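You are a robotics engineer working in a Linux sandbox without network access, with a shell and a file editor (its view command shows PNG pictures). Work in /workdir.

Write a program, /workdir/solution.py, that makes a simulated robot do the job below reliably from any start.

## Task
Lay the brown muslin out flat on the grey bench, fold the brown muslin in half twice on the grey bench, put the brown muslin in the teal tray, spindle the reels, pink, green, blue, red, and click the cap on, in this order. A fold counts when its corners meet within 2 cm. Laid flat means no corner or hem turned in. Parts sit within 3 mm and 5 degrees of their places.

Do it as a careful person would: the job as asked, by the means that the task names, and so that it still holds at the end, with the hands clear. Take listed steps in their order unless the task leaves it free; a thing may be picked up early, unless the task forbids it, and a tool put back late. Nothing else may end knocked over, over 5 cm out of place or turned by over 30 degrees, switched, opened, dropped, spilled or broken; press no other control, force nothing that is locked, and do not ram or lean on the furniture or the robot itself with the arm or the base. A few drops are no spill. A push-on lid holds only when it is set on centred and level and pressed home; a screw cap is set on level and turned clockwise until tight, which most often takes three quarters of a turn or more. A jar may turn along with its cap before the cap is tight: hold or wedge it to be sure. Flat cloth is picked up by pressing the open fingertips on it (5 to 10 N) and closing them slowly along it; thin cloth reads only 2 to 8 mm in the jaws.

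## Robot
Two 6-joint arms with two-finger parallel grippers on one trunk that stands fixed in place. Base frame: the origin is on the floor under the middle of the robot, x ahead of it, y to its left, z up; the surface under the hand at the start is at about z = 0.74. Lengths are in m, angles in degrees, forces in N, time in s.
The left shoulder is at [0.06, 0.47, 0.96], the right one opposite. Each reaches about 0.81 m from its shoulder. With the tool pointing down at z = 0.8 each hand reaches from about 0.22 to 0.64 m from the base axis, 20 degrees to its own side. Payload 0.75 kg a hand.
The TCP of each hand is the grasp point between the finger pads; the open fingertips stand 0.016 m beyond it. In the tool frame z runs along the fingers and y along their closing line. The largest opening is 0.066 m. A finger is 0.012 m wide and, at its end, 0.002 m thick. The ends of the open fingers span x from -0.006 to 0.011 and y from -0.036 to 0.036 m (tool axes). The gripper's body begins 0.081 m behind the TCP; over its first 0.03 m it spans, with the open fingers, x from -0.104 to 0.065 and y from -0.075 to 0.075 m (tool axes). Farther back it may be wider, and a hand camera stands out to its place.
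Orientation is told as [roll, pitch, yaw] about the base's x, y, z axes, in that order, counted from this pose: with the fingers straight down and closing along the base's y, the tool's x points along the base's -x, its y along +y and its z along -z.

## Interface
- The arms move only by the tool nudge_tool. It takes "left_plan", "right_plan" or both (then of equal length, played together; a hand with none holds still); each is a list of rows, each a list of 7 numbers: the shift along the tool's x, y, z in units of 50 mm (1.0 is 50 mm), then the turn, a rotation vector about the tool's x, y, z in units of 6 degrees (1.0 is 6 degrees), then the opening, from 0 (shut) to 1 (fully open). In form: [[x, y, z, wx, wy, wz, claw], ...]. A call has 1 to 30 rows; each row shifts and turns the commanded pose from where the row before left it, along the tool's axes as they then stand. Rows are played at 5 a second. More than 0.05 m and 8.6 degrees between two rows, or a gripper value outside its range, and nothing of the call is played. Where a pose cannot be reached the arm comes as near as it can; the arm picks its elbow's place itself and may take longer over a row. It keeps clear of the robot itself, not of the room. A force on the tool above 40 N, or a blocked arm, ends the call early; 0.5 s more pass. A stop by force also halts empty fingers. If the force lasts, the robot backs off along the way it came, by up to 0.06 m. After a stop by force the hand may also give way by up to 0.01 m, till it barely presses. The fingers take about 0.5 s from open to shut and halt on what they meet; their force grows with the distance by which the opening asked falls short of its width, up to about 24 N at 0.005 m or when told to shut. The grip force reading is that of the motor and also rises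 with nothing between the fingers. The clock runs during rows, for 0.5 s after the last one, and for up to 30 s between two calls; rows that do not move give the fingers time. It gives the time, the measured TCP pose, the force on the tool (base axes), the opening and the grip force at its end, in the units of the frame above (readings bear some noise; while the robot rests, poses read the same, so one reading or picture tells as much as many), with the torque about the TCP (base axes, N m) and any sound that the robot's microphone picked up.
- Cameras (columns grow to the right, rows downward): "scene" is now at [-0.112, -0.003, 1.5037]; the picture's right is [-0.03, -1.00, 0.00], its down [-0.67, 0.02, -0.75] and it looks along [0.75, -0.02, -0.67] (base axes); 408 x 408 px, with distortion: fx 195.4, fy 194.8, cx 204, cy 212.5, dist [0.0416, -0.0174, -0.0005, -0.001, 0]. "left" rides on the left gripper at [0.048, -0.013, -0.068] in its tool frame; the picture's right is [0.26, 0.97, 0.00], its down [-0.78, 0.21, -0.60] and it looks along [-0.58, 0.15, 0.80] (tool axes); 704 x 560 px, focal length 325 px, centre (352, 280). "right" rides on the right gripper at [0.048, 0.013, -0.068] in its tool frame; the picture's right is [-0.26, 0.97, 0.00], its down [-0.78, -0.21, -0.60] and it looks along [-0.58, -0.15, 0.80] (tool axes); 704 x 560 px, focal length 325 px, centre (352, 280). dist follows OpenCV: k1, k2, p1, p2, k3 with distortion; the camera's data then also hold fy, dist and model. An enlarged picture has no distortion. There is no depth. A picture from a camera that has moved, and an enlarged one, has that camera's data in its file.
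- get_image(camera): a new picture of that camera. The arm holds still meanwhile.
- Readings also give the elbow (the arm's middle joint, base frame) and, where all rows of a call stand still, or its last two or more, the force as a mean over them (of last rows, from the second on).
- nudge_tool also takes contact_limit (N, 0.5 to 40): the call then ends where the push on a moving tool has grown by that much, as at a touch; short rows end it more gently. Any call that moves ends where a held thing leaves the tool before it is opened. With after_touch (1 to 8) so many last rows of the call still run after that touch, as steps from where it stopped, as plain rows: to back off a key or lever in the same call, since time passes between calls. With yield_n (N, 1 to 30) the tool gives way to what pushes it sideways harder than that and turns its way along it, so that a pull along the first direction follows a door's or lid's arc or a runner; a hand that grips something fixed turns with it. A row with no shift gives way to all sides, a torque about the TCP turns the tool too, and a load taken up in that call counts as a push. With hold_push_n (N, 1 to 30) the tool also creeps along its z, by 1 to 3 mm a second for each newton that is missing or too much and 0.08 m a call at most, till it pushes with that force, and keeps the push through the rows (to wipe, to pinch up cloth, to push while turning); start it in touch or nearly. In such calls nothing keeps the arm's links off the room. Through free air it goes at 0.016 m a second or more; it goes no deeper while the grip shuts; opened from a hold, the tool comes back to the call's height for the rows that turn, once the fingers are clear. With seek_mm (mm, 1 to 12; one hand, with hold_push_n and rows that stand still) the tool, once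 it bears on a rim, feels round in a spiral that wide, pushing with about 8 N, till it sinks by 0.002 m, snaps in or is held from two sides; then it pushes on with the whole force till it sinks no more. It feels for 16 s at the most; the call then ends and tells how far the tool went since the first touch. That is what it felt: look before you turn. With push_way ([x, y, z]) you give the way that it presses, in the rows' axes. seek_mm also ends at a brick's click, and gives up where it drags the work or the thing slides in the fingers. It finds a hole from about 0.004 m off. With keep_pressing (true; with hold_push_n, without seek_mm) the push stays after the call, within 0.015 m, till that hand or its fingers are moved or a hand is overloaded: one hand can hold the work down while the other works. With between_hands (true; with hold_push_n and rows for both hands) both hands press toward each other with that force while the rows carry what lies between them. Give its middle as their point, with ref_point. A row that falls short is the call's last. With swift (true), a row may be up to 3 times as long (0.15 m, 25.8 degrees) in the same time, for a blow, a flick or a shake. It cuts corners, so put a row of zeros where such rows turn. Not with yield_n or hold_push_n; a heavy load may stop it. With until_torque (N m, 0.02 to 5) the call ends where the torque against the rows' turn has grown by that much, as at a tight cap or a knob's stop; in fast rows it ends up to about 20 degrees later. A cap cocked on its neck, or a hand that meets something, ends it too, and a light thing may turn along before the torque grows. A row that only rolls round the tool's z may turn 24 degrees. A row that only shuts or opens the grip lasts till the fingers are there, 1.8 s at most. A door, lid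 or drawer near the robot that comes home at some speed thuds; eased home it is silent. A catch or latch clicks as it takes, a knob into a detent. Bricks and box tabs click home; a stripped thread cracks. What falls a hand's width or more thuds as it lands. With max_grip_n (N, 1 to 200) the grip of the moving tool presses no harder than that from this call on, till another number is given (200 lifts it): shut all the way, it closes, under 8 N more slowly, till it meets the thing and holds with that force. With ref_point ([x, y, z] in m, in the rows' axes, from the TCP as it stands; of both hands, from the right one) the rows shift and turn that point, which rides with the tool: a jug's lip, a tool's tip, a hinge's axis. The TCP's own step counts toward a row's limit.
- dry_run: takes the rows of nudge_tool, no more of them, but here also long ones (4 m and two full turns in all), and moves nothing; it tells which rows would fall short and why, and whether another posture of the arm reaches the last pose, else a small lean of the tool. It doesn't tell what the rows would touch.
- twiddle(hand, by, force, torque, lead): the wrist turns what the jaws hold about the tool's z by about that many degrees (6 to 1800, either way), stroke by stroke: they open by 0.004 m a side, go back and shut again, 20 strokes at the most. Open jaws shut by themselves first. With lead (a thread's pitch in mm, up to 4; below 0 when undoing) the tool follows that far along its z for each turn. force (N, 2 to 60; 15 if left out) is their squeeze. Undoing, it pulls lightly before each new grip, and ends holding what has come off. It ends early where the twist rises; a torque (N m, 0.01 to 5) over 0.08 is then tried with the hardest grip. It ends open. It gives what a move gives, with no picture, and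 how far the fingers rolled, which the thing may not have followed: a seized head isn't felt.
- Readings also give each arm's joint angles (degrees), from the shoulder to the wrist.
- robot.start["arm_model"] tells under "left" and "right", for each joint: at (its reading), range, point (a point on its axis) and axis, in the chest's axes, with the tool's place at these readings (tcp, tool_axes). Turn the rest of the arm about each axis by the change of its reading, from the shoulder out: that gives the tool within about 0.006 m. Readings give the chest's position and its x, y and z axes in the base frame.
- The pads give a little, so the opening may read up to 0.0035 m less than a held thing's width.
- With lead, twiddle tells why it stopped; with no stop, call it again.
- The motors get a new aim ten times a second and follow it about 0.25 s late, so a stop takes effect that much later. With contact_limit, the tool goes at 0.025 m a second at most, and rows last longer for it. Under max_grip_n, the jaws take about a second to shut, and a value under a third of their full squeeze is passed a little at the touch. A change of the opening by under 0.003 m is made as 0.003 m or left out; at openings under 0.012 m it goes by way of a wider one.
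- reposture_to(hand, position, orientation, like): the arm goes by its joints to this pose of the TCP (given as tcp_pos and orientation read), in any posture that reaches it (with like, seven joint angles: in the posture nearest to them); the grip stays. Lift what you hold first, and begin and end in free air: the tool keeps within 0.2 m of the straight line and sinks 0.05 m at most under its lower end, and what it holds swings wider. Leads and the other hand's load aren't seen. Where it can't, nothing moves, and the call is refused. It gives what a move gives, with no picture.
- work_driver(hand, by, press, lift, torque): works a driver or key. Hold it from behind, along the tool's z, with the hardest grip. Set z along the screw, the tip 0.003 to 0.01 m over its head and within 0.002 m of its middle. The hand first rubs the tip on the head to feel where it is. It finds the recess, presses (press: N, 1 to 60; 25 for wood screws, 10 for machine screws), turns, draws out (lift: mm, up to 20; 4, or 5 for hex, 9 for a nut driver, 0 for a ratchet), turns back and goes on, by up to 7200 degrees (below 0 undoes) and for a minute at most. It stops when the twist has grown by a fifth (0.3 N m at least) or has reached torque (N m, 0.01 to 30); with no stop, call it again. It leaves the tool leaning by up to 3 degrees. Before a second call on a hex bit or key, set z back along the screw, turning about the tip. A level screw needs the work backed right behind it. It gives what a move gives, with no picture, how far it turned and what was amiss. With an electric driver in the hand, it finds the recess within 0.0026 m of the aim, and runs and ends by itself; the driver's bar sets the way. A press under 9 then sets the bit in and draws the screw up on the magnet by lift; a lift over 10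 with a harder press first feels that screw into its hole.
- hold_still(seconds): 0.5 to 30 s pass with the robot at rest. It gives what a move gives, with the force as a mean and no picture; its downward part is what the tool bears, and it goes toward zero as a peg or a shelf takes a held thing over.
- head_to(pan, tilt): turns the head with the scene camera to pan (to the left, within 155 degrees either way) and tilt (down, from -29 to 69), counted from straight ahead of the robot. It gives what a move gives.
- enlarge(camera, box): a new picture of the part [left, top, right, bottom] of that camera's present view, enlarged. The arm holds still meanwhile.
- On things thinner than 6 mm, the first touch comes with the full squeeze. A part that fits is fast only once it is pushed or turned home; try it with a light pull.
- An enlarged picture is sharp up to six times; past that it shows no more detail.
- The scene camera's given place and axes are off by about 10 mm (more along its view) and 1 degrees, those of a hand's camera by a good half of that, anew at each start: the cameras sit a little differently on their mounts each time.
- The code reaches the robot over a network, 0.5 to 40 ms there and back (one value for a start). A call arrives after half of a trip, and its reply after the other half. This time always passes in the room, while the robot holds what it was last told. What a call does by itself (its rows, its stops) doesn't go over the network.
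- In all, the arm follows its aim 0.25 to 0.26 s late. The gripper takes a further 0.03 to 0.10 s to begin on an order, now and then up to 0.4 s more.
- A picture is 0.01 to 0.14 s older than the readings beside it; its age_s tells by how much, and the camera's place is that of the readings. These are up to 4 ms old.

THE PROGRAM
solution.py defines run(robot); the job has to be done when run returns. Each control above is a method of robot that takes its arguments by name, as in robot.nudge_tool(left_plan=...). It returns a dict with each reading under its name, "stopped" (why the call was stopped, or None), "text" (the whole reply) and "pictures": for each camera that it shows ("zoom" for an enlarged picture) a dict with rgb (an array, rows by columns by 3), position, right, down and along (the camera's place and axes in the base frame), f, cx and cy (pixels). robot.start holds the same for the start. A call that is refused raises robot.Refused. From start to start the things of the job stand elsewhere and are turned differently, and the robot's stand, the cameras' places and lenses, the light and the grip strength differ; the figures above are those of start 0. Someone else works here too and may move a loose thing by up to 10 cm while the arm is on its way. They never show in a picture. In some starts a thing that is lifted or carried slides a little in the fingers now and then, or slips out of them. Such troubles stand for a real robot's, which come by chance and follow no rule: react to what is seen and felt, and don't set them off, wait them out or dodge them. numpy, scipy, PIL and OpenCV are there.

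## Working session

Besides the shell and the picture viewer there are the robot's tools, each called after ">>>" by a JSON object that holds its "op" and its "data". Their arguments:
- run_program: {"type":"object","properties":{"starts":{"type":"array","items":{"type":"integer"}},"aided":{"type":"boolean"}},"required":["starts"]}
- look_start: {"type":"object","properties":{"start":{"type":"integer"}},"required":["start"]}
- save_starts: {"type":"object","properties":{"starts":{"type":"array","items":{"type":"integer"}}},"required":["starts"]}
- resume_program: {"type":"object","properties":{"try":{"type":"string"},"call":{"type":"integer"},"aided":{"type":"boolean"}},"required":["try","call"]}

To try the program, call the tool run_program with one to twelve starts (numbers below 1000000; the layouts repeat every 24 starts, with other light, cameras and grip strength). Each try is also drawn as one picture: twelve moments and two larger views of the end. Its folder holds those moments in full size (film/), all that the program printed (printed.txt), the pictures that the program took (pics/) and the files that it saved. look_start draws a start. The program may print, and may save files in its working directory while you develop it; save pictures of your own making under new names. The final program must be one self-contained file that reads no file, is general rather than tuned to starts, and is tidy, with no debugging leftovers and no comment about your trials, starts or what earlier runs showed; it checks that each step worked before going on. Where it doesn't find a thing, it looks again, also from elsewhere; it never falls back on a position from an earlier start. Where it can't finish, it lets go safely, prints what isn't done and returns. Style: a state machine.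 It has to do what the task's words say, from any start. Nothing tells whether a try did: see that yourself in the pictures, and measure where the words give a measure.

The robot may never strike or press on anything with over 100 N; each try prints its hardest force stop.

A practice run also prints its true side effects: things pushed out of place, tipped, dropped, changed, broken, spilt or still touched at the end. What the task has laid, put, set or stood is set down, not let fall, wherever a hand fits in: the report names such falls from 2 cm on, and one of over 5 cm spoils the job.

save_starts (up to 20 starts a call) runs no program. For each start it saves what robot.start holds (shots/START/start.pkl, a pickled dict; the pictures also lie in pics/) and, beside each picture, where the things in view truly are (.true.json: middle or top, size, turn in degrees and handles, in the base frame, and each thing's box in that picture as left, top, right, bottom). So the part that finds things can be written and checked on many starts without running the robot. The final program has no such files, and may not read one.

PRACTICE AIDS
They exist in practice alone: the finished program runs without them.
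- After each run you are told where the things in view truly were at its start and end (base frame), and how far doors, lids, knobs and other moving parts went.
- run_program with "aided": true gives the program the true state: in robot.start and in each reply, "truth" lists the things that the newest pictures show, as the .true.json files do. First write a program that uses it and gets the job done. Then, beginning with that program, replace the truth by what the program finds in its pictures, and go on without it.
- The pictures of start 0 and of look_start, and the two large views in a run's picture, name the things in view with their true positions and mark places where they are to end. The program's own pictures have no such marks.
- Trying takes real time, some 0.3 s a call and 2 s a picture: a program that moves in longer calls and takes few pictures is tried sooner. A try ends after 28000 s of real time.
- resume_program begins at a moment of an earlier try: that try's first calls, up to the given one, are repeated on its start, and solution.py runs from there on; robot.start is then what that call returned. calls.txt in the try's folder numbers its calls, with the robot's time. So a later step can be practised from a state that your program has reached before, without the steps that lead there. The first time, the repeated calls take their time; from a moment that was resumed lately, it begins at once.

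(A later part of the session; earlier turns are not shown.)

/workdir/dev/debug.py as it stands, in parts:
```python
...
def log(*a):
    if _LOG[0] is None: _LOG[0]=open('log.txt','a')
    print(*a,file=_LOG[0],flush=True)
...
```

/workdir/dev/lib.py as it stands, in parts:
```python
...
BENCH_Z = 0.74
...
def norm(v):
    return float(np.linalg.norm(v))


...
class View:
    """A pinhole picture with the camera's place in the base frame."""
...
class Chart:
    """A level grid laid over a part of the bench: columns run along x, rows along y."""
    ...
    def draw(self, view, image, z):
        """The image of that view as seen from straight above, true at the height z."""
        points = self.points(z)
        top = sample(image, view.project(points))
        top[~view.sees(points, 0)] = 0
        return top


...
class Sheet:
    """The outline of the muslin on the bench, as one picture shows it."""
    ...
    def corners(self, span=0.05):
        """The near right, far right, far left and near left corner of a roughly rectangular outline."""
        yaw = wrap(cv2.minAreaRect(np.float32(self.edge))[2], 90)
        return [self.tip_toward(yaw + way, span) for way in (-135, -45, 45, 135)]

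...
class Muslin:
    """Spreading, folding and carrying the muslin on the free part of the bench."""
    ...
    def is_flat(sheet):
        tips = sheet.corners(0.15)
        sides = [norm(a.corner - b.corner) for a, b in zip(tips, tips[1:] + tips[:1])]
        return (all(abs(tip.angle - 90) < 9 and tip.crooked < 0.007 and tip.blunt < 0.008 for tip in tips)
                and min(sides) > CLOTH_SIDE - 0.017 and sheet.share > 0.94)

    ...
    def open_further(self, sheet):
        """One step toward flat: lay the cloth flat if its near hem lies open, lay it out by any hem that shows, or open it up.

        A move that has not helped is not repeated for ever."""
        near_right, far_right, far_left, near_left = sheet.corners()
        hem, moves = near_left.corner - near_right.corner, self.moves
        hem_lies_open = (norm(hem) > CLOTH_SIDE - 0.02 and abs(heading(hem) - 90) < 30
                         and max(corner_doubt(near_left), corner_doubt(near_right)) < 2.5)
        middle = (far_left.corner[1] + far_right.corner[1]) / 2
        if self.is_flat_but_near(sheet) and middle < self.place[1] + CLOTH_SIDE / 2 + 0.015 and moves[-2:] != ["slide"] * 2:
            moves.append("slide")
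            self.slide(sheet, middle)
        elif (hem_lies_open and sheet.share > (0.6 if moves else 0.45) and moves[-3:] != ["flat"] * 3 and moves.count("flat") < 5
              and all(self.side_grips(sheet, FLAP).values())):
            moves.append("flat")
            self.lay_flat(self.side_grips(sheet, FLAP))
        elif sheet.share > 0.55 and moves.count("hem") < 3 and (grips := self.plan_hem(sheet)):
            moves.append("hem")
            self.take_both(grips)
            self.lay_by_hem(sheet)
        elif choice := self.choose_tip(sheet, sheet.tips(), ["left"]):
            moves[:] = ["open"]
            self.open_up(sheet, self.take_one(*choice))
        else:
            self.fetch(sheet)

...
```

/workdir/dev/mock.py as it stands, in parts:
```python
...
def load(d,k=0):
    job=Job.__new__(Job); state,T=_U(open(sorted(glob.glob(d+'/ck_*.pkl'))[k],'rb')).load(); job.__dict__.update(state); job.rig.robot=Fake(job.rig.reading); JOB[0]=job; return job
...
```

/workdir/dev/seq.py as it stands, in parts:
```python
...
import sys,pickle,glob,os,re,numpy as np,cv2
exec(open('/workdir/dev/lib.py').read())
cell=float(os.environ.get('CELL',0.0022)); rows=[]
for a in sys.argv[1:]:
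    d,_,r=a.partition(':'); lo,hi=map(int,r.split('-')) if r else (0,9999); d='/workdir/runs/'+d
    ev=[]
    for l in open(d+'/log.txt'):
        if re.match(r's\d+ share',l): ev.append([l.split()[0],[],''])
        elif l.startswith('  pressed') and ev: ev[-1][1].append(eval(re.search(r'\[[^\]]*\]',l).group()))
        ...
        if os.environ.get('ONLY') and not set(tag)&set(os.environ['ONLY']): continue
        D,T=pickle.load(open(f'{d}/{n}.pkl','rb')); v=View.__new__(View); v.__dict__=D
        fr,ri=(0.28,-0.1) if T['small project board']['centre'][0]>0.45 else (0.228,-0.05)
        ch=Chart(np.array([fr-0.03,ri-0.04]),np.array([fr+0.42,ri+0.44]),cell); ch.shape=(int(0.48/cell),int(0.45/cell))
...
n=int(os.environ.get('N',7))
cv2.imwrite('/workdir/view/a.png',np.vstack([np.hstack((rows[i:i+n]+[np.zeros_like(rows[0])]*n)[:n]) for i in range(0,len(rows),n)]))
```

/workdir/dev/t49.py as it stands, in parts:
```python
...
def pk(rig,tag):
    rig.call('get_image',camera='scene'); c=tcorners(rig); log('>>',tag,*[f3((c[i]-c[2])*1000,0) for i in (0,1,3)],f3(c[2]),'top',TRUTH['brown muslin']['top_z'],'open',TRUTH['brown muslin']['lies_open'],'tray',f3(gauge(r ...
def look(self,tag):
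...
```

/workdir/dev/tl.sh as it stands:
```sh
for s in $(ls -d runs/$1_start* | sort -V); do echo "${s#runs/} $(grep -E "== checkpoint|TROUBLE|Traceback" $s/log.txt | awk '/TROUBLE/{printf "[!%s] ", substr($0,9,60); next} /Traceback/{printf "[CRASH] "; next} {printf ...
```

```bash
cd /workdir; export OMP_NUM_THREADS=1; cat dev/lib.py | head -20; cat > dev/flat.py <<'E'
import sys,pickle,glob,os,re,numpy as np,cv2
exec(open('/workdir/dev/lib.py').read())
rows=[]
for d in sorted(sum((glob.glob('/workdir/runs/'+a) for a in sys.argv[1:]),[])):
    L=open(d+'/log.txt').read().splitlines(); dr=False
    for l in L:
        if l.startswith('  drawn'): dr=True
        elif dr and re.match(r's\d+ share',l):
            dr=False; n=l.split()[0]
            D,T=pickle.load(open(f'{d}/{n}.pkl','rb')); v=View.__new__(View); v.__dict__=D
            fr,ri=(0.28,-0.1) if T['small project board']['centre'][0]>0.45 else (0.228,-0.05)
            try: sh=Sheet(v,Chart((fr-0.002,-0.45),(0.95,0.85),0.0015),np.array([fr+0.2,ri+0.15]),0.004)
            except Trouble: continue
            if sh.share<0.9: continue
            tips=sh.corners(0.15); sides=[norm(a.corner-b.corner) for a,b in zip(tips,tips[1:]+tips[:1])]
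            m=T['brown muslin']; c=np.array(m['corners']); ts=[norm(c[i]-c[(i+1)%4]) for i in range(4)]
            ok=Muslin.is_flat(sh)
            print(d.split('/')[-1],n,'OK ' if ok else 'no ',f"sh{sh.share:.3f} a{max(abs(t.angle-90) for t in tips):.1f} c{max(t.crooked for t in tips)*1000:.1f} b{max(t.blunt for t in tips)*1000:.1f} side{min(sides):.3f} x{sh.edge[:,0].min()-fr:.3f}",'| true open',m['lies_open'],'minside %.3f'%min(ts),'cz',c[:,2].max(),'top',m['top_z'])
            if not ok:
                ims=[]
                for t in tips:
                    p=t.corner+0.02*t.inward
                    ch=Chart(p-0.04,p+0.04,0.0007); ch.shape=(110,110)
                    ims.append(np.ascontiguousarray(ch.draw(v,v.rgb,BENCH_Z).transpose(1,0,2)[::-1,::-1,::-1]))
                im=np.vstack([np.hstack([ims[2],ims[1]]),np.hstack([ims[3],ims[0]])]); cv2.putText(im,f"{d.split('/')[-1].replace('_start',':')}:{n[1:]}",(2,115),0,0.45,(0,0,255),1); rows.append(im)
n=8
cv2.imwrite('/workdir/view/a.png',np.vstack([np.hstack((rows[i:i+n]+[np.zeros_like(rows[0])]*n)[:n]) for i in range(0,len(rows),n)]))
E
python dev/flat.py '145_start*' '155_start*'
```

```text
"""Lay the muslin flat, fold it twice, put it in the tray, spindle the four reels and click the cap on."""
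import contextlib
import copy
import itertools
from collections import namedtuple

import cv2
import numpy as np
from scipy.optimize import least_squares
from scipy.spatial import cKDTree
from scipy.spatial.transform import Rotation

cv2.setNumThreads(1)

# ---------------------------------------------------------------- the robot and the things of the job

HANDS = ("left", "right")
OTHER = {"left": "right", "right": "left"}
SIDE = {"left": 1.0, "right": -1.0}
UP = np.array([0.0, 0.0, 1.0])
145_start0 s286 OK  sh0.989 a1.6 c3.8 b6.0 side0.338 x0.021 | true open 0.97 minside 0.336 cz 0.752 top 0.752
145_start1 s290 OK  sh1.005 a2.3 c3.8 b5.6 side0.347 x0.013 | true open 0.98 minside 0.344 cz 0.751 top 0.751
145_start1 s612 no  sh0.987 a3.5 c4.8 b8.9 side0.342 x0.016 | true open 0.96 minside 0.334 cz 0.746 top 0.749
145_start1 s649 OK  sh0.986 a3.2 c4.6 b5.6 side0.344 x0.016 | true open 0.96 minside 0.330 cz 0.748 top 0.752
145_start12 s173 no  sh0.986 a10.3 c7.7 b20.3 side0.329 x0.019 | true open 0.97 minside 0.306 cz 0.744 top 0.751
145_start12 s207 no  sh0.992 a4.8 c2.9 b19.8 side0.342 x0.016 | true open 0.98 minside 0.325 cz 0.744 top 0.755
145_start12 s241 no  sh0.988 a8.5 c5.0 b14.1 side0.335 x0.022 | true open 0.96 minside 0.308 cz 0.756 top 0.756
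145_start12 s305 no  sh0.990 a6.0 c3.4 b12.4 side0.345 x0.021 | true open 0.98 minside 0.334 cz 0.75 top 0.763
145_start12 s343 no  sh0.990 a2.9 c3.0 b11.6 side0.346 x0.017 | true open 0.98 minside 0.345 cz 0.76 top 0.76
145_start12 s502 OK  sh0.989 a3.8 c4.9 b6.2 side0.348 x0.013 | true open 0.96 minside 0.344 cz 0.754 top 0.754
145_start14 s266 OK  sh0.997 a2.3 c4.0 b7.3 side0.346 x0.024 | true open 0.98 minside 0.343 cz 0.741 top 0.749
145_start17 s179 OK  sh1.004 a1.3 c3.1 b6.8 side0.348 x0.013 | true open 0.98 minside 0.347 cz 0.742 top 0.748
145_start17 s500 no  sh0.968 a3.4 c5.3 b5.9 side0.333 x0.006 | true open 0.95 minside 0.330 cz 0.748 top 0.759
145_start17 s509 no  sh0.971 a3.7 c4.7 b5.8 side0.333 x0.022 | true open 0.96 minside 0.330 cz 0.748 top 0.759
145_start17 s586 OK  sh0.987 a2.9 c4.6 b5.0 side0.345 x0.016 | true open 0.96 minside 0.341 cz 0.749 top 0.749
145_start2 s188 no  sh0.986 a3.7 c3.4 b9.1 side0.345 x0.026 | true open 0.97 minside 0.340 cz 0.746 top 0.752
145_start2 s225 no  sh0.988 a4.8 c3.2 b10.0 side0.348 x0.026 | true open 0.96 minside 0.340 cz 0.746 top 0.752
145_start2 s260 no  sh0.990 a4.6 c2.5 b11.0 side0.346 x0.023 | true open 0.97 minside 0.340 cz 0.747 top 0.752
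145_start2 s324 OK  sh1.006 a2.6 c3.2 b4.6 side0.348 x0.026 | true open 0.98 minside 0.347 cz 0.741 top 0.746
145_start2 s602 no  sh0.995 a1.6 c4.8 b12.7 side0.344 x0.023 | true open 0.98 minside 0.335 cz 0.75 top 0.753
145_start2 s636 no  sh0.991 a4.1 c4.4 b11.0 side0.344 x0.025 | true open 0.97 minside 0.337 cz 0.75 top 0.752
145_start2 s673 no  sh0.987 a3.7 c3.8 b10.7 side0.342 x0.029 | true open 0.98 minside 0.336 cz 0.75 top 0.751
145_start21 s196 no  sh0.996 a4.0 c4.6 b16.5 side0.340 x0.022 | true open 0.98 minside 0.343 cz 0.745 top 0.754
145_start21 s231 no  sh0.990 a4.1 c4.7 b16.7 side0.337 x0.025 | true open 0.97 minside 0.342 cz 0.745 top 0.754
145_start21 s267 no  sh1.001 a5.4 c4.0 b17.1 side0.340 x0.019 | true open 1.0 minside 0.343 cz 0.747 top 0.753
145_start21 s479 no  sh0.986 a4.5 c6.0 b15.0 side0.344 x0.019 | true open 0.96 minside 0.332 cz 0.748 top 0.75
145_start21 s515 no  sh0.981 a5.2 c5.1 b17.2 side0.345 x0.022 | true open 0.96 minside 0.328 cz 0.748 top 0.75
145_start21 s551 no  sh0.987 a4.2 c3.6 b12.1 side0.346 x0.016 | true open 0.97 minside 0.339 cz 0.747 top 0.75
145_start21 s647 no  sh0.995 a6.8 c4.0 b14.3 side0.341 x0.016 | true open 0.98 minside 0.339 cz 0.746 top 0.75
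145_start21 s682 no  sh0.990 a7.3 c3.9 b14.2 side0.332 x0.022 | true open 0.96 minside 0.341 cz 0.744 top 0.751
145_start3 s231 no  sh0.991 a5.8 c3.7 b22.6 side0.348 x0.023 | true open 0.97 minside 0.322 cz 0.744 top 0.757
145_start3 s265 no  sh0.987 a6.5 c3.6 b22.6 side0.347 x0.021 | true open 0.96 minside 0.321 cz 0.743 top 0.758
145_start3 s302 no  sh0.987 a7.5 c3.3 b22.5 side0.347 x0.023 | true open 0.97 minside 0.321 cz 0.744 top 0.758
145_start3 s404 no  sh0.986 a5.1 c3.6 b21.6 side0.346 x0.025 | true open 0.97 minside 0.336 cz 0.746 top 0.757
145_start3 s439 no  sh0.989 a5.4 c4.0 b21.9 side0.347 x0.023 | true open 0.97 minside 0.337 cz 0.745 top 0.757
145_start3 s569 no  sh0.983 a5.1 c3.8 b16.9 side0.344 x0.025 | true open 0.96 minside 0.331 cz 0.741 top 0.75
145_start3 s605 no  sh0.978 a5.9 c3.3 b16.6 side0.346 x0.022 | true open 0.96 minside 0.331 cz 0.746 top 0.75
145_start3 s641 no  sh0.984 a5.8 c3.5 b16.8 side0.349 x0.023 | true open 0.97 minside 0.334 cz 0.746 top 0.749
145_start4 s155 no  sh0.992 a1.8 c3.7 b26.1 side0.346 x0.024 | true open 0.97 minside 0.331 cz 0.75 top 0.751
145_start4 s190 no  sh0.998 a1.9 c3.9 b24.1 side0.346 x0.027 | true open 0.98 minside 0.333 cz 0.751 top 0.751
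145_start4 s224 no  sh0.996 a2.1 c3.3 b23.6 side0.345 x0.025 | true open 0.98 minside 0.332 cz 0.751 top 0.751
145_start4 s301 no  sh0.994 a2.2 c2.1 b13.2 side0.347 x0.027 | true open 0.97 minside 0.340 cz 0.744 top 0.752
145_start4 s338 no  sh0.995 a2.8 c2.6 b14.5 side0.347 x0.031 | true open 0.98 minside 0.338 cz 0.744 top 0.752
145_start4 s531 no  sh0.989 a2.3 c3.5 b18.2 side0.346 x0.028 | true open 0.97 minside 0.331 cz 0.75 top 0.75
145_start4 s568 no  sh0.988 a4.5 c3.2 b19.7 side0.347 x0.029 | true open 0.97 minside 0.329 cz 0.751 top 0.751
145_start4 s606 no  sh0.993 a4.9 c5.0 b19.9 side0.349 x0.029 | true open 0.98 minside 0.329 cz 0.75 top 0.751
145_start4 s675 no  sh0.996 a3.8 c2.7 b13.6 side0.346 x0.022 | true open 0.98 minside 0.335 cz 0.754 top 0.754
145_start4 s712 no  sh0.994 a4.3 c2.9 b13.3 side0.347 x0.031 | true open 0.98 minside 0.334 cz 0.756 top 0.756
145_start5 s231 OK  sh0.999 a1.6 c2.9 b5.2 side0.346 x0.025 | true open 0.98 minside 0.335 cz 0.744 top 0.758
145_start5 s720 no  sh0.988 a4.1 c2.8 b11.4 side0.342 x0.025 | true open 0.97 minside 0.334 cz 0.743 top 0.756
145_start8 s148 no  sh1.000 a1.8 c4.3 b21.8 side0.348 x0.022 | true open 0.99 minside 0.337 cz 0.753 top 0.753
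145_start8 s182 no  sh0.990 a3.3 c4.7 b18.0 side0.347 x0.025 | true open 0.97 minside 0.332 cz 0.753 top 0.753
145_start8 s220 no  sh0.987 a3.7 c5.2 b19.6 side0.343 x0.025 | true open 0.98 minside 0.334 cz 0.752 top 0.752
145_start8 s282 no  sh0.997 a3.0 c2.0 b12.7 side0.347 x0.019 | true open 0.98 minside 0.337 cz 0.744 top 0.753
145_start8 s291 no  sh0.999 a4.5 c2.1 b12.5 side0.345 x0.034 | true open 0.98 minside 0.336 cz 0.744 top 0.753
145_start8 s326 no  sh0.996 a3.9 c2.1 b11.8 side0.345 x0.022 | true open 0.98 minside 0.336 cz 0.744 top 0.753
145_start8 s615 OK  sh0.987 a3.8 c4.0 b5.7 side0.340 x0.021 | true open 0.97 minside 0.341 cz 0.75 top 0.754
145_start9 s300 OK  sh0.990 a5.6 c2.8 b6.0 side0.343 x0.025 | true open 0.97 minside 0.343 cz 0.748 top 0.749
145_start9 s610 no  sh0.988 a5.6 c3.3 b12.6 side0.341 x0.026 | true open 0.97 minside 0.332 cz 0.753 top 0.762
145_start9 s645 no  sh0.983 a7.1 c3.8 b14.5 side0.341 x0.025 | true open 0.96 minside 0.333 cz 0.753 top 0.76
145_start9 s680 no  sh0.984 a6.9 c3.5 b13.5 side0.341 x0.025 | true open 0.95 minside 0.331 cz 0.753 top 0.761
155_start10 s208 OK  sh0.997 a2.1 c4.1 b7.2 side0.348 x0.019 | true open 0.99 minside 0.349 cz 0.745 top 0.751
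155_start13 s357 OK  sh1.010 a2.9 c2.1 b2.7 side0.350 x0.016 | true open 0.98 minside 0.345 cz 0.753 top 0.753
155_start15 s269 no  sh0.978 a2.2 c3.5 b10.5 side0.344 x0.022 | true open 0.97 minside 0.341 cz 0.747 top 0.749
155_start15 s278 no  sh0.968 a2.8 c4.0 b11.0 side0.339 x0.045 | true open 0.96 minside 0.339 cz 0.747 top 0.75
155_start15 s314 no  sh0.969 a3.5 c4.2 b8.7 side0.340 x0.031 | true open 0.97 minside 0.337 cz 0.747 top 0.749
155_start15 s323 no  sh0.967 a3.5 c3.9 b9.0 side0.340 x0.044 | true open 0.96 minside 0.337 cz 0.747 top 0.75
155_start15 s358 no  sh0.977 a3.8 c4.9 b9.4 side0.343 x0.029 | true open 0.97 minside 0.338 cz 0.747 top 0.75
155_start15 s367 no  sh0.969 a4.4 c5.3 b9.3 side0.340 x0.045 | true open 0.96 minside 0.337 cz 0.747 top 0.75
155_start15 s402 no  sh0.980 a3.1 c3.9 b8.1 side0.342 x0.029 | true open 0.97 minside 0.341 cz 0.747 top 0.749
155_start15 s436 no  sh0.974 a3.2 c4.6 b8.2 side0.342 x0.034 | true open 0.97 minside 0.340 cz 0.746 top 0.75
155_start16 s193 no  sh0.984 a3.7 c4.9 b16.5 side0.342 x0.022 | true open 0.97 minside 0.325 cz 0.746 top 0.758
155_start16 s227 no  sh0.989 a4.0 c4.8 b16.4 side0.344 x0.022 | true open 0.98 minside 0.331 cz 0.746 top 0.759
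155_start16 s261 no  sh0.992 a4.9 c4.4 b16.1 side0.344 x0.023 | true open 0.98 minside 0.330 cz 0.746 top 0.758
155_start16 s324 OK  sh0.998 a3.7 c2.4 b7.7 side0.350 x0.023 | true open 0.98 minside 0.344 cz 0.741 top 0.75
155_start18 s192 no  sh0.993 a3.7 c3.9 b8.9 side0.345 x0.023 | true open 0.98 minside 0.335 cz 0.745 top 0.755
155_start18 s229 no  sh0.997 a3.1 c3.6 b8.9 side0.345 x0.025 | true open 0.98 minside 0.333 cz 0.754 top 0.754
155_start18 s264 OK  sh0.986 a4.0 c2.3 b7.5 side0.343 x0.028 | true open 0.97 minside 0.340 cz 0.744 top 0.752
155_start18 s511 no  sh0.986 a2.6 c3.3 b11.2 side0.347 x0.026 | true open 0.97 minside 0.341 cz 0.752 top 0.752
155_start18 s548 no  sh0.984 a3.0 c4.5 b11.1 side0.347 x0.025 | true open 0.97 minside 0.342 cz 0.751 top 0.751
155_start18 s583 no  sh0.988 a3.5 c3.6 b8.9 side0.349 x0.031 | true open 0.97 minside 0.343 cz 0.75 top 0.751
155_start19 s301 OK  sh0.997 a4.6 c2.6 b4.1 side0.348 x0.028 | true open 0.98 minside 0.336 cz 0.755 top 0.755
155_start20 s300 OK  sh0.992 a3.2 c4.5 b5.5 side0.347 x0.025 | true open 0.97 minside 0.332 cz 0.747 top 0.756
155_start20 s546 no  sh0.997 a5.4 c2.5 b10.8 side0.349 x0.025 | true open 0.97 minside 0.335 cz 0.744 top 0.751
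155_start22 s323 no  sh0.936 a8.6 c12.8 b11.3 side0.331 x0.028 | true open 0.93 minside 0.323 cz 0.748 top 0.776
155_start22 s416 no  sh0.904 a10.5 c17.5 b17.5 side0.312 x0.025 | true open 0.9 minside 0.307 cz 0.747 top 0.775
155_start23 s220 OK  sh0.994 a4.0 c3.7 b3.9 side0.344 x0.022 | true open 0.98 minside 0.346 cz 0.749 top 0.749
155_start6 s236 no  sh0.995 a4.0 c4.8 b9.0 side0.347 x0.028 | true open 0.97 minside 0.343 cz 0.746 top 0.751
155_start6 s273 no  sh0.999 a3.5 c4.9 b8.6 side0.346 x0.022 | true open 0.98 minside 0.345 cz 0.746 top 0.752
155_start6 s311 OK  sh0.996 a4.6 c4.4 b7.8 side0.347 x0.027 | true open 0.98 minside 0.344 cz 0.746 top 0.751
155_start7 s222 no  sh0.995 a3.5 c2.8 b9.1 side0.346 x0.019 | true open 0.98 minside 0.344 cz 0.749 top 0.75
155_start7 s258 no  sh0.999 a3.7 c2.2 b8.7 side0.347 x0.027 | true open 0.98 minside 0.345 cz 0.749 top 0.75
155_start7 s293 OK  sh0.989 a4.4 c2.0 b7.4 side0.346 x0.024 | true open 0.98 minside 0.344 cz 0.748 top 0.751
```

View /workdir/view/a.png

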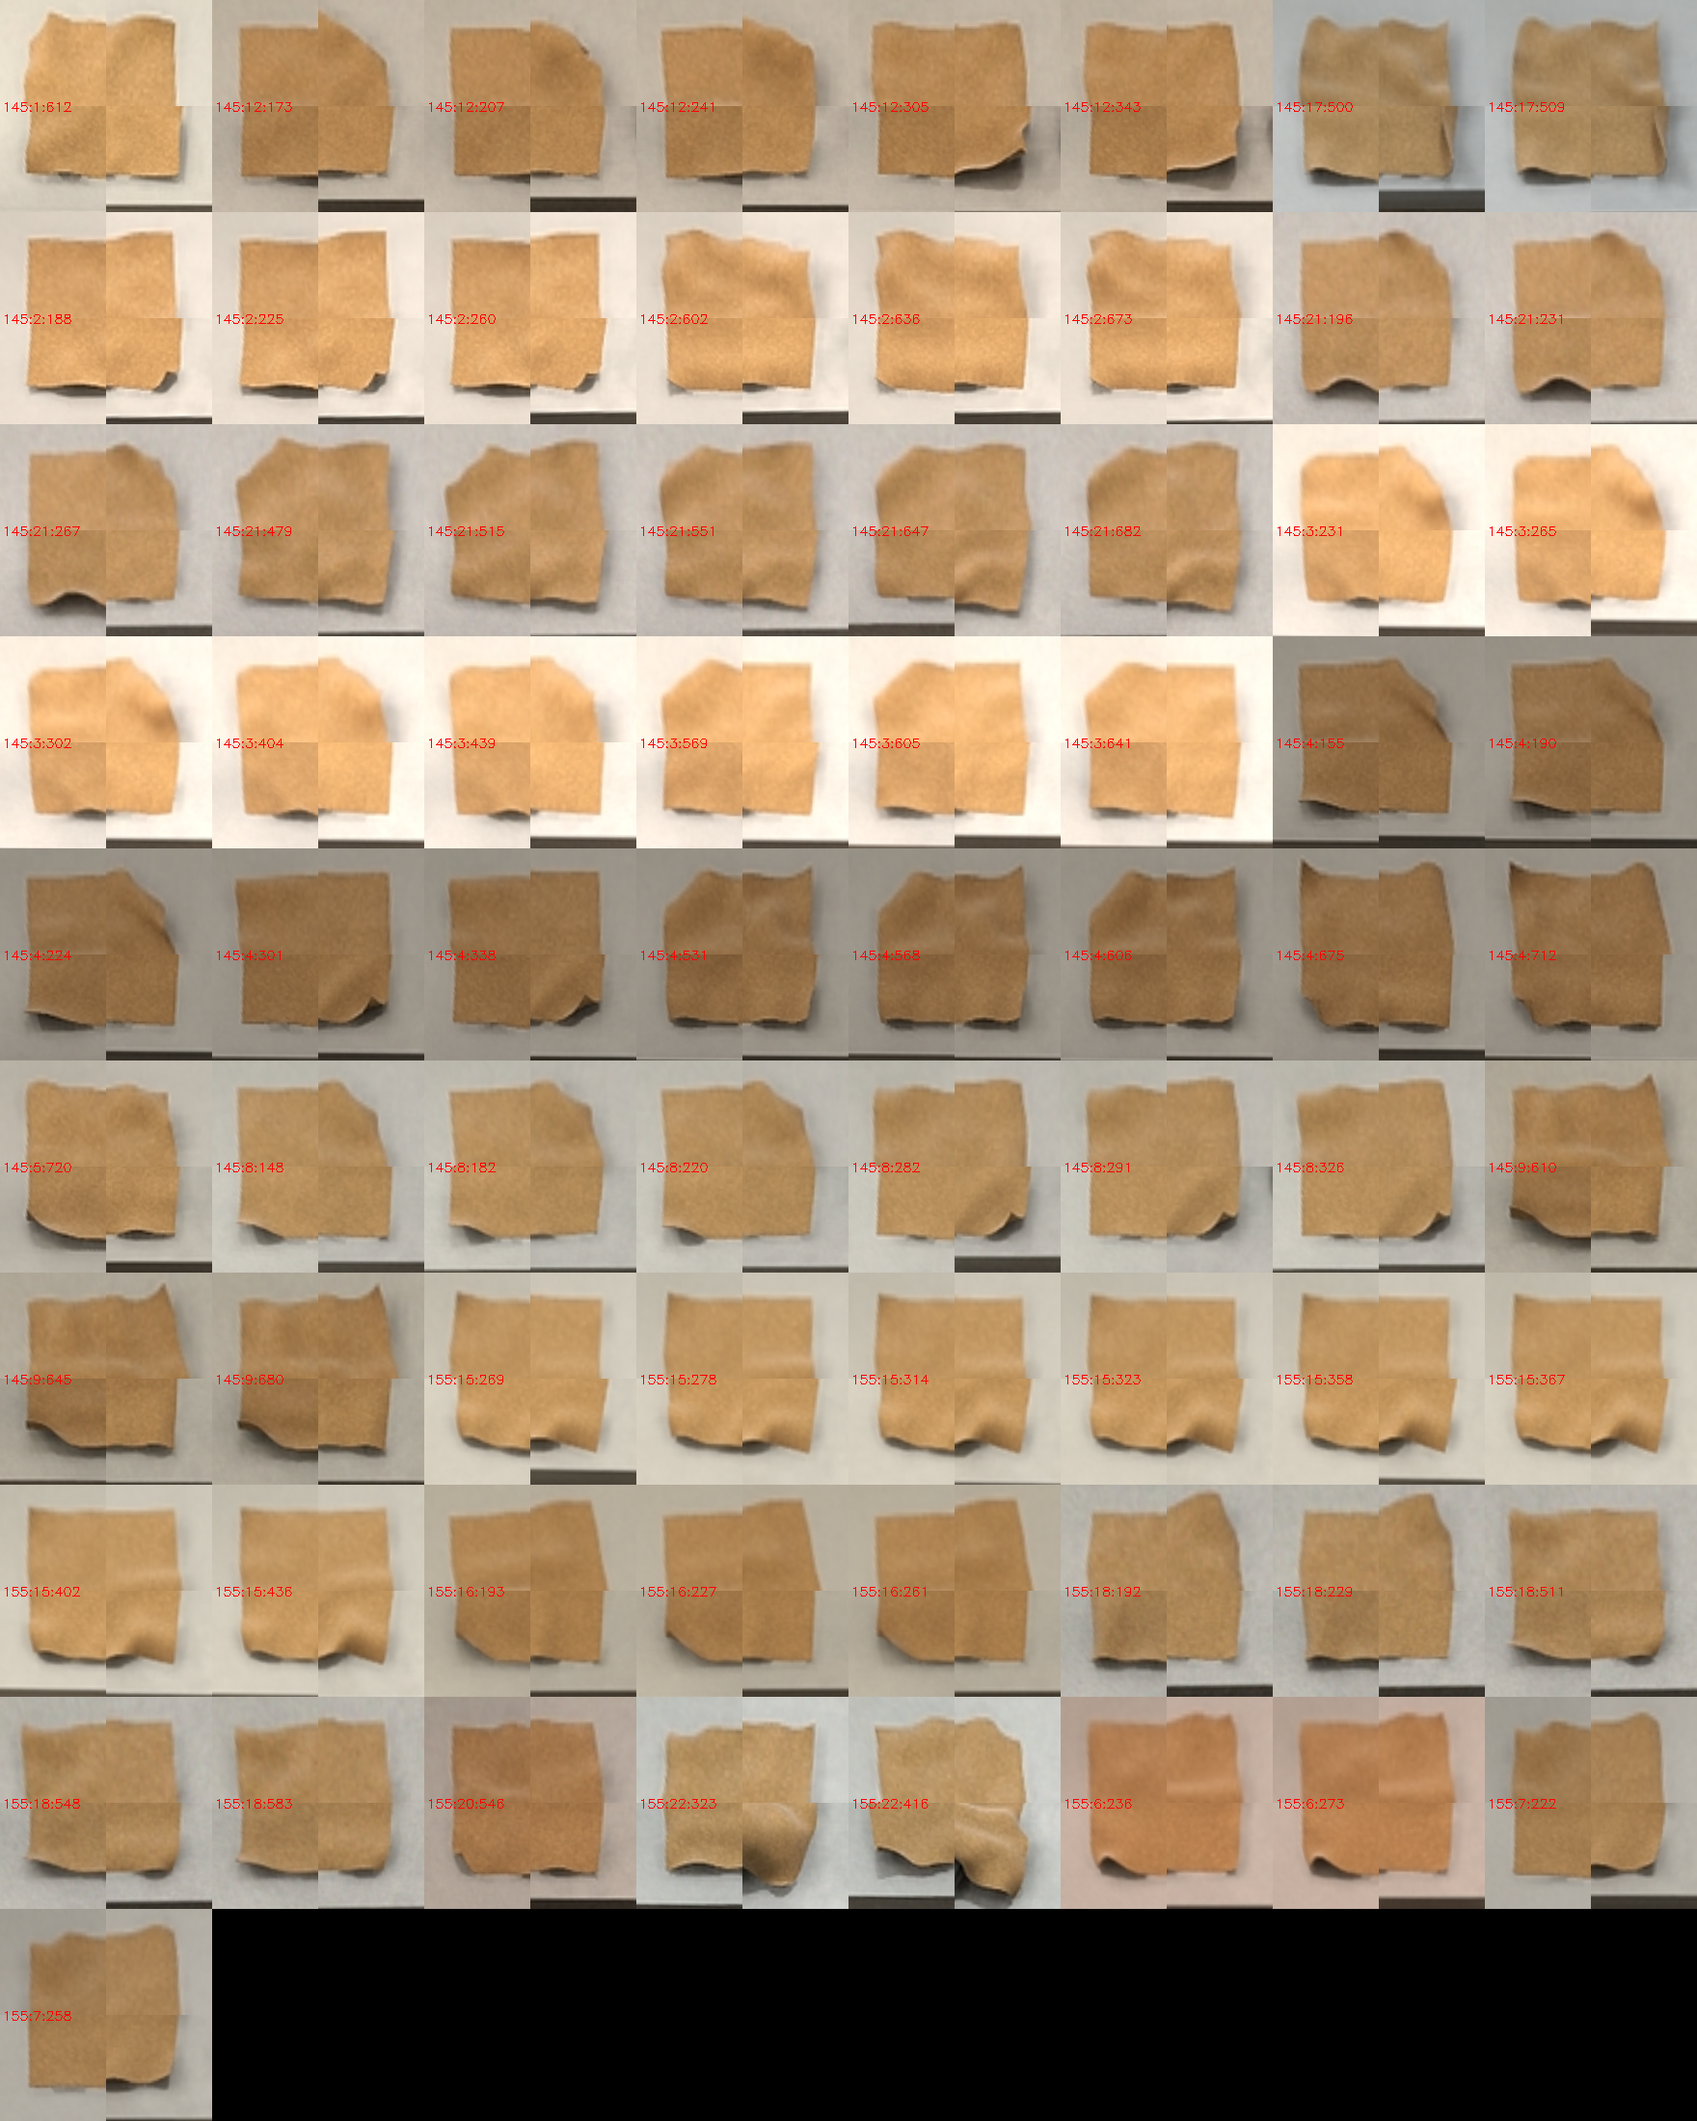

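```bash
cd /workdir; export OMP_NUM_THREADS=1; sed -n '/tray gripped/,$p' runs/155_start11/log.txt | head -60 | cut -c1-260; echo; sed -n '/TROUBLE smooth_strip/,$p' runs/155_start23/log.txt | head -50 | cut -c1-260
```

```text
  tray gripped [85 t130.3] left tip[0.4309, 0.502, 0.7545] lean0 F[-0.7, 0.3, 2.6] w0.0045
== checkpoint 90 move_tray_aside 138.7
  tray [0.43, 0.572, 1.103] true [0.432, 0.574, 0.755]
== checkpoint 91 spread 138.7
s092 share 0.21 (0.586,-0.128 a93 c7.1 b13.9) (0.679,-0.089 a88 c2.2 b9.5) (0.567,0.115 a95 c2.1 b2.6) (0.510,-0.008 a112 c3.4 b0.0)
     true [[0.548, -0.026, 0.741], [0.594, -0.117, 0.761], [0.555, 0.046, 0.779], [0.57, 0.118, 0.741]] open 0.18 top 0.808
  pressed across [0.57, 0.1] yaw -65 [99 t148.4] left tip[0.5702, 0.1004, 0.7444] lean14 F[-2.9, -0.3, 6.9] w0.0656
  shut [101 t152.3] left tip[0.5722, 0.0994, 0.7674] lean15 F[7.6, -4.9, -2.4] w0.001
s106 share 0.42 (0.385,-0.060 a81 c1.4 b9.1) (0.457,-0.039 a129 c0.8 b3.8) (0.594,0.432 a29 c1.4 b7.2) (0.596,0.437 a26 c1.2 b12.1)
     true [[0.443, 0.097, 0.741], [0.392, -0.058, 0.75], [0.44, 0.155, 0.741], [0.501, 0.378, 0.85]] open 0.33 top 0.85
  trail 0.44 2.54
  pressed on [0.436, -0.018] yaw -56 [115 t172.8] right tip[0.4352, -0.0186, 0.7434] lean0 F[-2.6, -2.9, 9.4] w0.0416
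  shut [117 t178.0] right tip[0.4358, -0.0177, 0.7608] lean0 F[2.3, 2.3, -2.7] w0.0067
TROUBLE spread the muslin slipped out of the fingers
   TRAVEL {'left': ([0.31, 0.5, 1.04], 0, 0, 'at', [0.31, 0.467, 1.041], -4, [-2.6, -20.8, 0.0, 115.5, 4.0, 87.2, -9.9])} time_s: 184.5
left_tcp_pos: [0.3018, 0.4669, 1.0379]
left_or
== checkpoint 125 spread 194.7
s127 share 0.35 (0.294,0.747 a28 c0.7 b7.2) (0.951,0.755 a91 c0.6 b0.0) (0.951,0.851 a90 c0.0 b0.0) (0.295,0.748 a29 c0.7 b6.7)
     true [[0.318, 0.388, 0.741], [0.277, 0.453, 0.427], [0.268, 0.589, 0.397], [0.25, 0.407, 0.622]] open 0.15 top 0.794
   TRAVEL {'left': ([0.329, 0.757, 0.807], 19, 0, 'at', [0.309, 0.8, 0.82], 23, [-52.0, 24.1, 0.0, 105.8, -2.2, 50.6, -31.4])} time_s: 198.8
left_tcp_pos: [0.3051, 0.7926, 0.8171]
left_or
TROUBLE spread a hand did not get to its goal (fell short)
== checkpoint 130 spread 202.5
s132 share 0.17 (0.603,0.753 a38 c1.0 b10.0) (0.951,0.755 a90 c0.6 b0.0) (0.951,0.851 a90 c0.0 b0.0) (0.600,0.754 a35 c1.5 b12.7)
     true [[0.305, 0.382, 0.741], [0.258, 0.464, 0.427], [0.264, 0.537, 0.391], [0.297, 0.409, 0.588]] open 0.11 top 0.79
  pressed on [0.619, 0.777] yaw 17 [140 t212.7] left tip[0.6193, 0.7771, 0.7465] lean18 F[3.4, 2.1, 9.7] w0.0422
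  shut [142 t216.2] left tip[0.6187, 0.7739, 0.7653] lean17 F[2.7, 0.9, -2.8] w0.0
  pressed on [0.617, 0.777] yaw 17 [149 t222.0] left tip[0.6148, 0.7756, 0.7461] lean17 F[-3.1, -1.7, 13.9] w0.0416
  shut [151 t225.7] left tip[0.616, 0.7767, 0.7678] lean17 F[0.2, -0.1, -2.4] w0.0
  pressed on [0.613, 0.777] yaw 17 [159 t231.7] left tip[0.615, 0.7763, 0.7465] lean18 F[1.4, 1.0, 8.3] w0.0422
  shut [161 t235.2] left tip[0.6129, 0.7756, 0.7654] lean18 F[5.0, 3.6, -2.1] w0.0
TROUBLE spread the fingers did not catch the muslin
== checkpoint 165 spread 240.5
s167 share 0.19 (0.575,0.753 a38 c1.5 b9.0) (0.951,0.754 a90 c0.0 b0.0) (0.951,0.851 a90 c0.0 b0.0) (0.572,0.753 a35 c1.5 b11.6)
     true [[0.305, 0.382, 0.741], [0.258, 0.464, 0.427], [0.264, 0.537, 0.391], [0.297, 0.409, 0.588]] open 0.11 top 0.79
  pressed on [0.603, 0.775] yaw 19 [173 t249.1] left tip[0.603, 0.7751, 0.7455] lean9 F[-3.1, -1.6, 8.0] w0.0419
  shut [175 t252.6] left tip[0.605, 0.7756, 0.7646] lean9 F[1.2, 0.9, -2.8] w0.0
   REACH left -1.3 [0.599, 0.775, 0.747]
  pressed on [0.603, 0.777] yaw 19 [185 t260.4] left tip[0.6027, 0.777, 0.7457] lean9 F[-1.8, -1.5, 7.9] w0.0419
  shut [187 t263.9] left tip[0.603, 0.7776, 0.7647] lean9 F[2.7, 2.2, -1.9] w0.0
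   REACH left -1.3 [0.599, 0.775, 0.747]
  pressed on [0.603, 0.777] yaw 19 [194 t269.2] left tip[0.6047, 0.7768, 0.7456] lean9 F[4.1, 1.4, 11.3] w0.0419
  shut [196 t272.4] left tip[0.6054, 0.7772, 0.7665] lean9 F[4.1, 1.6, -2.6] w0.0
TROUBLE spread the fingers did not catch the muslin
== checkpoint 200 spread 277.9
s202 share 0.18 (0.583,0.753 a36 c1.4 b12.7) (0.951,0.755 a90 c0.2 b0.0) (0.951,0.851 a90 c0.0 b0.0) (0.580,0.755 a34 c1.2 b14.9)
     true [[0.305, 0.382, 0.741], [0.258, 0.464, 0.427], [0.264, 0.537, 0.391], [0.297, 0.409, 0.588]] open 0.11 top 0.79
  pressed on [0.614, 0.777] yaw 18 [208 t286.2] left tip[0.6146, 0.7774, 0.7457] lean12 F[4.2, 0.5, 12.6] w0.0419
  shut [210 t289.7] left tip[0.6147, 0.7763, 0.7657] lean12 F[3.7, 2.3, -2.5] w0.0
  pressed on [0.614, 0.777] yaw 18 [220 t298.2] left tip[0.6146, 0.7772, 0.746] lean12 F[1.1, 1.3, 8.7] w0.0422
  shut [222 t302.8] left tip[0.6165, 0.7757, 0.7703] lean12 F[5.6, 3.1, -1.8] w0.0
  pressed on [0.614, 0.777] yaw 18 [229 t308.5] left tip[0.6136, 0.7764, 0.7458] lean12 F[-1.5, -1.3, 10.2] w0.0419
  shut [231 t312.0] left tip[0.6161, 0.7759, 0.7658] lean12 F[4.1, 2.0, -3.0] w0.0
TROUBLE spread the fingers did not catch the muslin
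== checkpoint 235 spread 317.0
s237 share 0.19 (0.574,0.753 a38 c1.3 b8.7) (0.951,0.755 a90 c0.1 b0.0) (0.951,0.851 a90 c0.0 b0.0) (0.572,0.753 a36 c1.3 b10.2)
     true [[0.305, 0.382, 0.741], [0.258, 0.464, 0.427], [0.264, 0.537, 0.391], [0.297, 0.409, 0.588]] open 0.11 top 0.79
  pressed on [0.602, 0.777] yaw 19 [244 t326.2] left tip[0.6026, 0.7769, 0.7456] lean9 F[-1.3, -1.2, 7.9] w0.0419

TROUBLE smooth_strip the fingers did not catch the crease
== checkpoint 366 spread 525.2
s367 share 0.5 (0.418,-0.085 a95 c0.6 b0.0) (0.586,-0.041 a89 c0.3 b3.6) (0.533,0.289 a82 c1.3 b3.3) (0.351,0.267 a89 c0.8 b3.4)
     true [[0.417, -0.087, 0.741], [0.352, 0.259, 0.746], [0.352, 0.268, 0.741], [0.416, -0.082, 0.741]] open 0.5 top 0.753
  pressed edge [0.415, 0.262] yaw -80 [374 t535.2] left tip[0.4156, 0.2609, 0.7443] lean0 F[3.4, -0.7, 10.2] w0.042
  shut [376 t543.7] left tip[0.4144, 0.2614, 0.7614] lean0 F[-0.8, -1.5, -2.9] w0.0024
  pressed edge [0.473, -0.054] yaw 100 [382 t548.3] right tip[0.4732, -0.0532, 0.7441] lean0 F[-2.2, -2.4, 8.6] w0.042
  shut [384 t556.7] right tip[0.4742, -0.0539, 0.7646] lean0 F[0.4, 1.0, -2.5] w0.0018
  lay fine 0.319
== checkpoint 388 overhang 565.8
s389 share 0.27 (0.227,-0.010 a72 c1.3 b0.0) (0.418,0.068 a83 c4.7 b3.4) (0.278,0.308 a114 c4.2 b0.0) (0.227,0.309 a93 c3.8 b2.3)
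     true [[0.2, -0.046, 0.72], [0.177, 0.3, 0.727], [0.197, 0.337, 0.737], [0.417, 0.071, 0.747]] open 0.43 top 0.772
  press [393 t573.9] left tip[0.3964, 0.2684, 0.7423] lean1 F[-3.6, 2.2, 14.0] w0.009
  press [397 t581.0] right tip[0.3657, -0.0093, 0.7444] lean20 F[-11.3, -18.0, 22.1] w0.0071
   STOP 398 stopped in row 4 (right hand): the force on the tool passed its limit at 40 N (the readings are from after the stop); the commanded pose is now the me
  drawn [398 t582.3] left tip[0.3965, 0.2688, 0.7429] lean3 F[-0.1, -1.3, 7.6] w0.0085 [398 t582.3] right tip[0.3675, -0.0061, 0.7445] lean20 F[-1.8, -2.1, 4.5] w0.0076
== checkpoint 400 move_tray_aside 588.9
  tray [0.369, 0.629, 1.704] true [0.368, 0.63, 0.755]
== checkpoint 401 spread 588.9
s403 share 0.13 (0.225,0.800 a35 c0.2 b1.6) (0.566,0.805 a115 c5.3 b3.7) (0.588,0.851 a60 c3.2 b7.3) (0.225,0.800 a35 c0.2 b1.6)
     true [[0.213, -0.076, 0.081], [0.279, 0.052, 0.001], [0.238, 0.025, 0.039], [0.224, -0.081, 0.008]] open 0.18 top 0.09
  pressed on [0.254, 0.828] yaw 23 [412 t598.7] left tip[0.253, 0.8257, 0.7381] lean0 F[0.2, 0.8, 6.8] w0.0417
  shut [414 t602.0] left tip[0.253, 0.8279, 0.7503] lean0 F[-0.4, -0.6, -1.9] w0.0
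  pressed on [0.254, 0.828] yaw 23 [421 t607.3] left tip[0.2526, 0.8262, 0.7365] lean0 F[0.6, 0.9, 6.4] w0.0419
  shut [423 t610.6] left tip[0.2548, 0.8307, 0.7379] lean0 F[-0.1, 0.5, -3.2] w0.0
  pressed on [0.254, 0.828] yaw 23 [430 t616.0] left tip[0.2542, 0.826, 0.7368] lean0 F[-0.7, 1.9, 5.2] w0.0417
  shut [432 t619.1] left tip[0.2557, 0.8275, 0.7378] lean0 F[0.2, 0.1, -2.5] w0.0
TROUBLE spread the fingers did not catch the muslin
== checkpoint 436 spread 624.2
s438 share 0.16 (0.225,0.800 a35 c0.2 b2.2) (0.654,0.782 a56 c6.9 b10.8) (0.700,0.854 a39 c4.9 b23.6) (0.225,0.800 a35 c0.2 b2.1)
     true [[0.213, -0.076, 0.081], [0.279, 0.052, 0.001], [0.238, 0.025, 0.039], [0.224, -0.081, 0.008]] open 0.18 top 0.09
  pressed on [0.258, 0.828] yaw 23 [444 t631.9] left tip[0.2563, 0.8262, 0.7358] lean0 F[-1.1, 1.4, 4.6] w0.0414
  shut [446 t635.3] left tip[0.2582, 0.8294, 0.7441] lean0 F[0.5, 0.9, -3.8] w0.0
  pressed on [0.258, 0.828] yaw 23 [453 t640.7] left tip[0.2577, 0.8258, 0.7368] lean0 F[-0.1, 0.7, 6.5] w0.0417
  shut [455 t644.0] left tip[0.2585, 0.8275, 0.747] lean0 F[0.2, 0.0, -2.0] w0.0
  pressed on [0.258, 0.828] yaw 23 [463 t650.2] left tip[0.2566, 0.8258, 0.7368] lean0 F[0.1, 1.3, 5.7] w0.0414
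  shut [465 t653.4] left tip[0.2591, 0.8294, 0.7451] lean0 F[0.0, -0.4, -3.2] w0.0
TROUBLE spread the fingers did not catch the muslin
== checkpoint 469 spread 658.5
s471 share 0.16 (0.225,0.800 a35 c0.2 b2.1) (0.685,0.837 a81 c7.8 b3.8) (0.703,0.858 a34 c5.6 b25.5) (0.225,0.800 a35 c0.2 b2.0)
     true [[0.213, -0.076, 0.081], [0.279, 0.052, 0.001], [0.238, 0.025, 0.039], [0.224, -0.081, 0.008]] open 0.18 top 0.09
  pressed on [0.252, 0.828] yaw 23 [477 t666.4] left tip[0.2505, 0.8261, 0.7363] lean0 F[0.8, 1.2, 6.7] w0.0419
  shut [479 t669.7] left tip[0.2524, 0.8285, 0.7439] lean0 F[0.1, 0.4, -3.2] w0.0
  pressed on [0.252, 0.828] yaw 23 [485 t674.3] left tip[0.2511, 0.826, 0.737] lean0 F[0.1, 1.1, 5.1] w0.0419
  shut [487 t677.8] left tip[0.2523, 0.8284, 0.7378] lean0 F[0.8, 0.2, -2.6] w0.0
  pressed on [0.252, 0.828] yaw 23 [493 t682.4] left tip[0.2502, 0.826, 0.737] lean0 F[0.4, 0.7, 6.2] w0.0419
  shut [495 t685.7] left tip[0.2522, 0.8291, 0.7356] lean0 F[0.3, 0.9, -3.2] w0.0
TROUBLE spread the fingers did not catch the muslin
== checkpoint 499 spread 690.8
s501 share 0.16 (0.225,0.800 a35 c0.2 b1.9) (0.713,0.846 a35 c4.9 b22.7) (0.711,0.851 a36 c2.6 b21.0) (0.225,0.800 a35 c0.2 b1.8)
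```

```bash
cd /workdir; export OMP_NUM_THREADS=1; cat > dev/sv.py <<'E'
# raw scene snapshots: python dev/sv.py run:lo-hi ...
import sys,glob,re,cv2,numpy as np,os
ims=[]
for a in sys.argv[1:]:
    d,_,r=a.partition(':'); lo,hi=map(int,r.split('-'))
    for f in sorted(glob.glob(f'/workdir/runs/{d}/[shg][0-9]*.png'),key=lambda f:int(re.findall(r'(\d+)\.png',f)[0])):
        n=int(re.findall(r'(\d+)\.png',f)[0])
        if lo<=n<=hi and os.path.basename(f)[0] in os.environ.get('K','s'):
            im=cv2.imread(f); s=360/max(im.shape[:2]); im=cv2.resize(im,None,fx=s,fy=s,interpolation=cv2.INTER_AREA); o=np.zeros((360,360,3),np.uint8); o[:im.shape[0],:im.shape[1]]=im
            cv2.putText(o,d.split('start')[-1]+':'+os.path.basename(f)[:-4],(2,14),0,0.55,(0,0,255),2); ims.append(o)
n=int(os.environ.get('N',5))
cv2.imwrite('/workdir/view/a.png',np.vstack([np.hstack((ims[i:i+n]+[np.zeros_like(ims[0])]*n)[:n]) for i in range(0,len(ims),n)]))
E
python dev/sv.py 155_start11:80-190 155_start23:330-420
```

```text
(no output)
```

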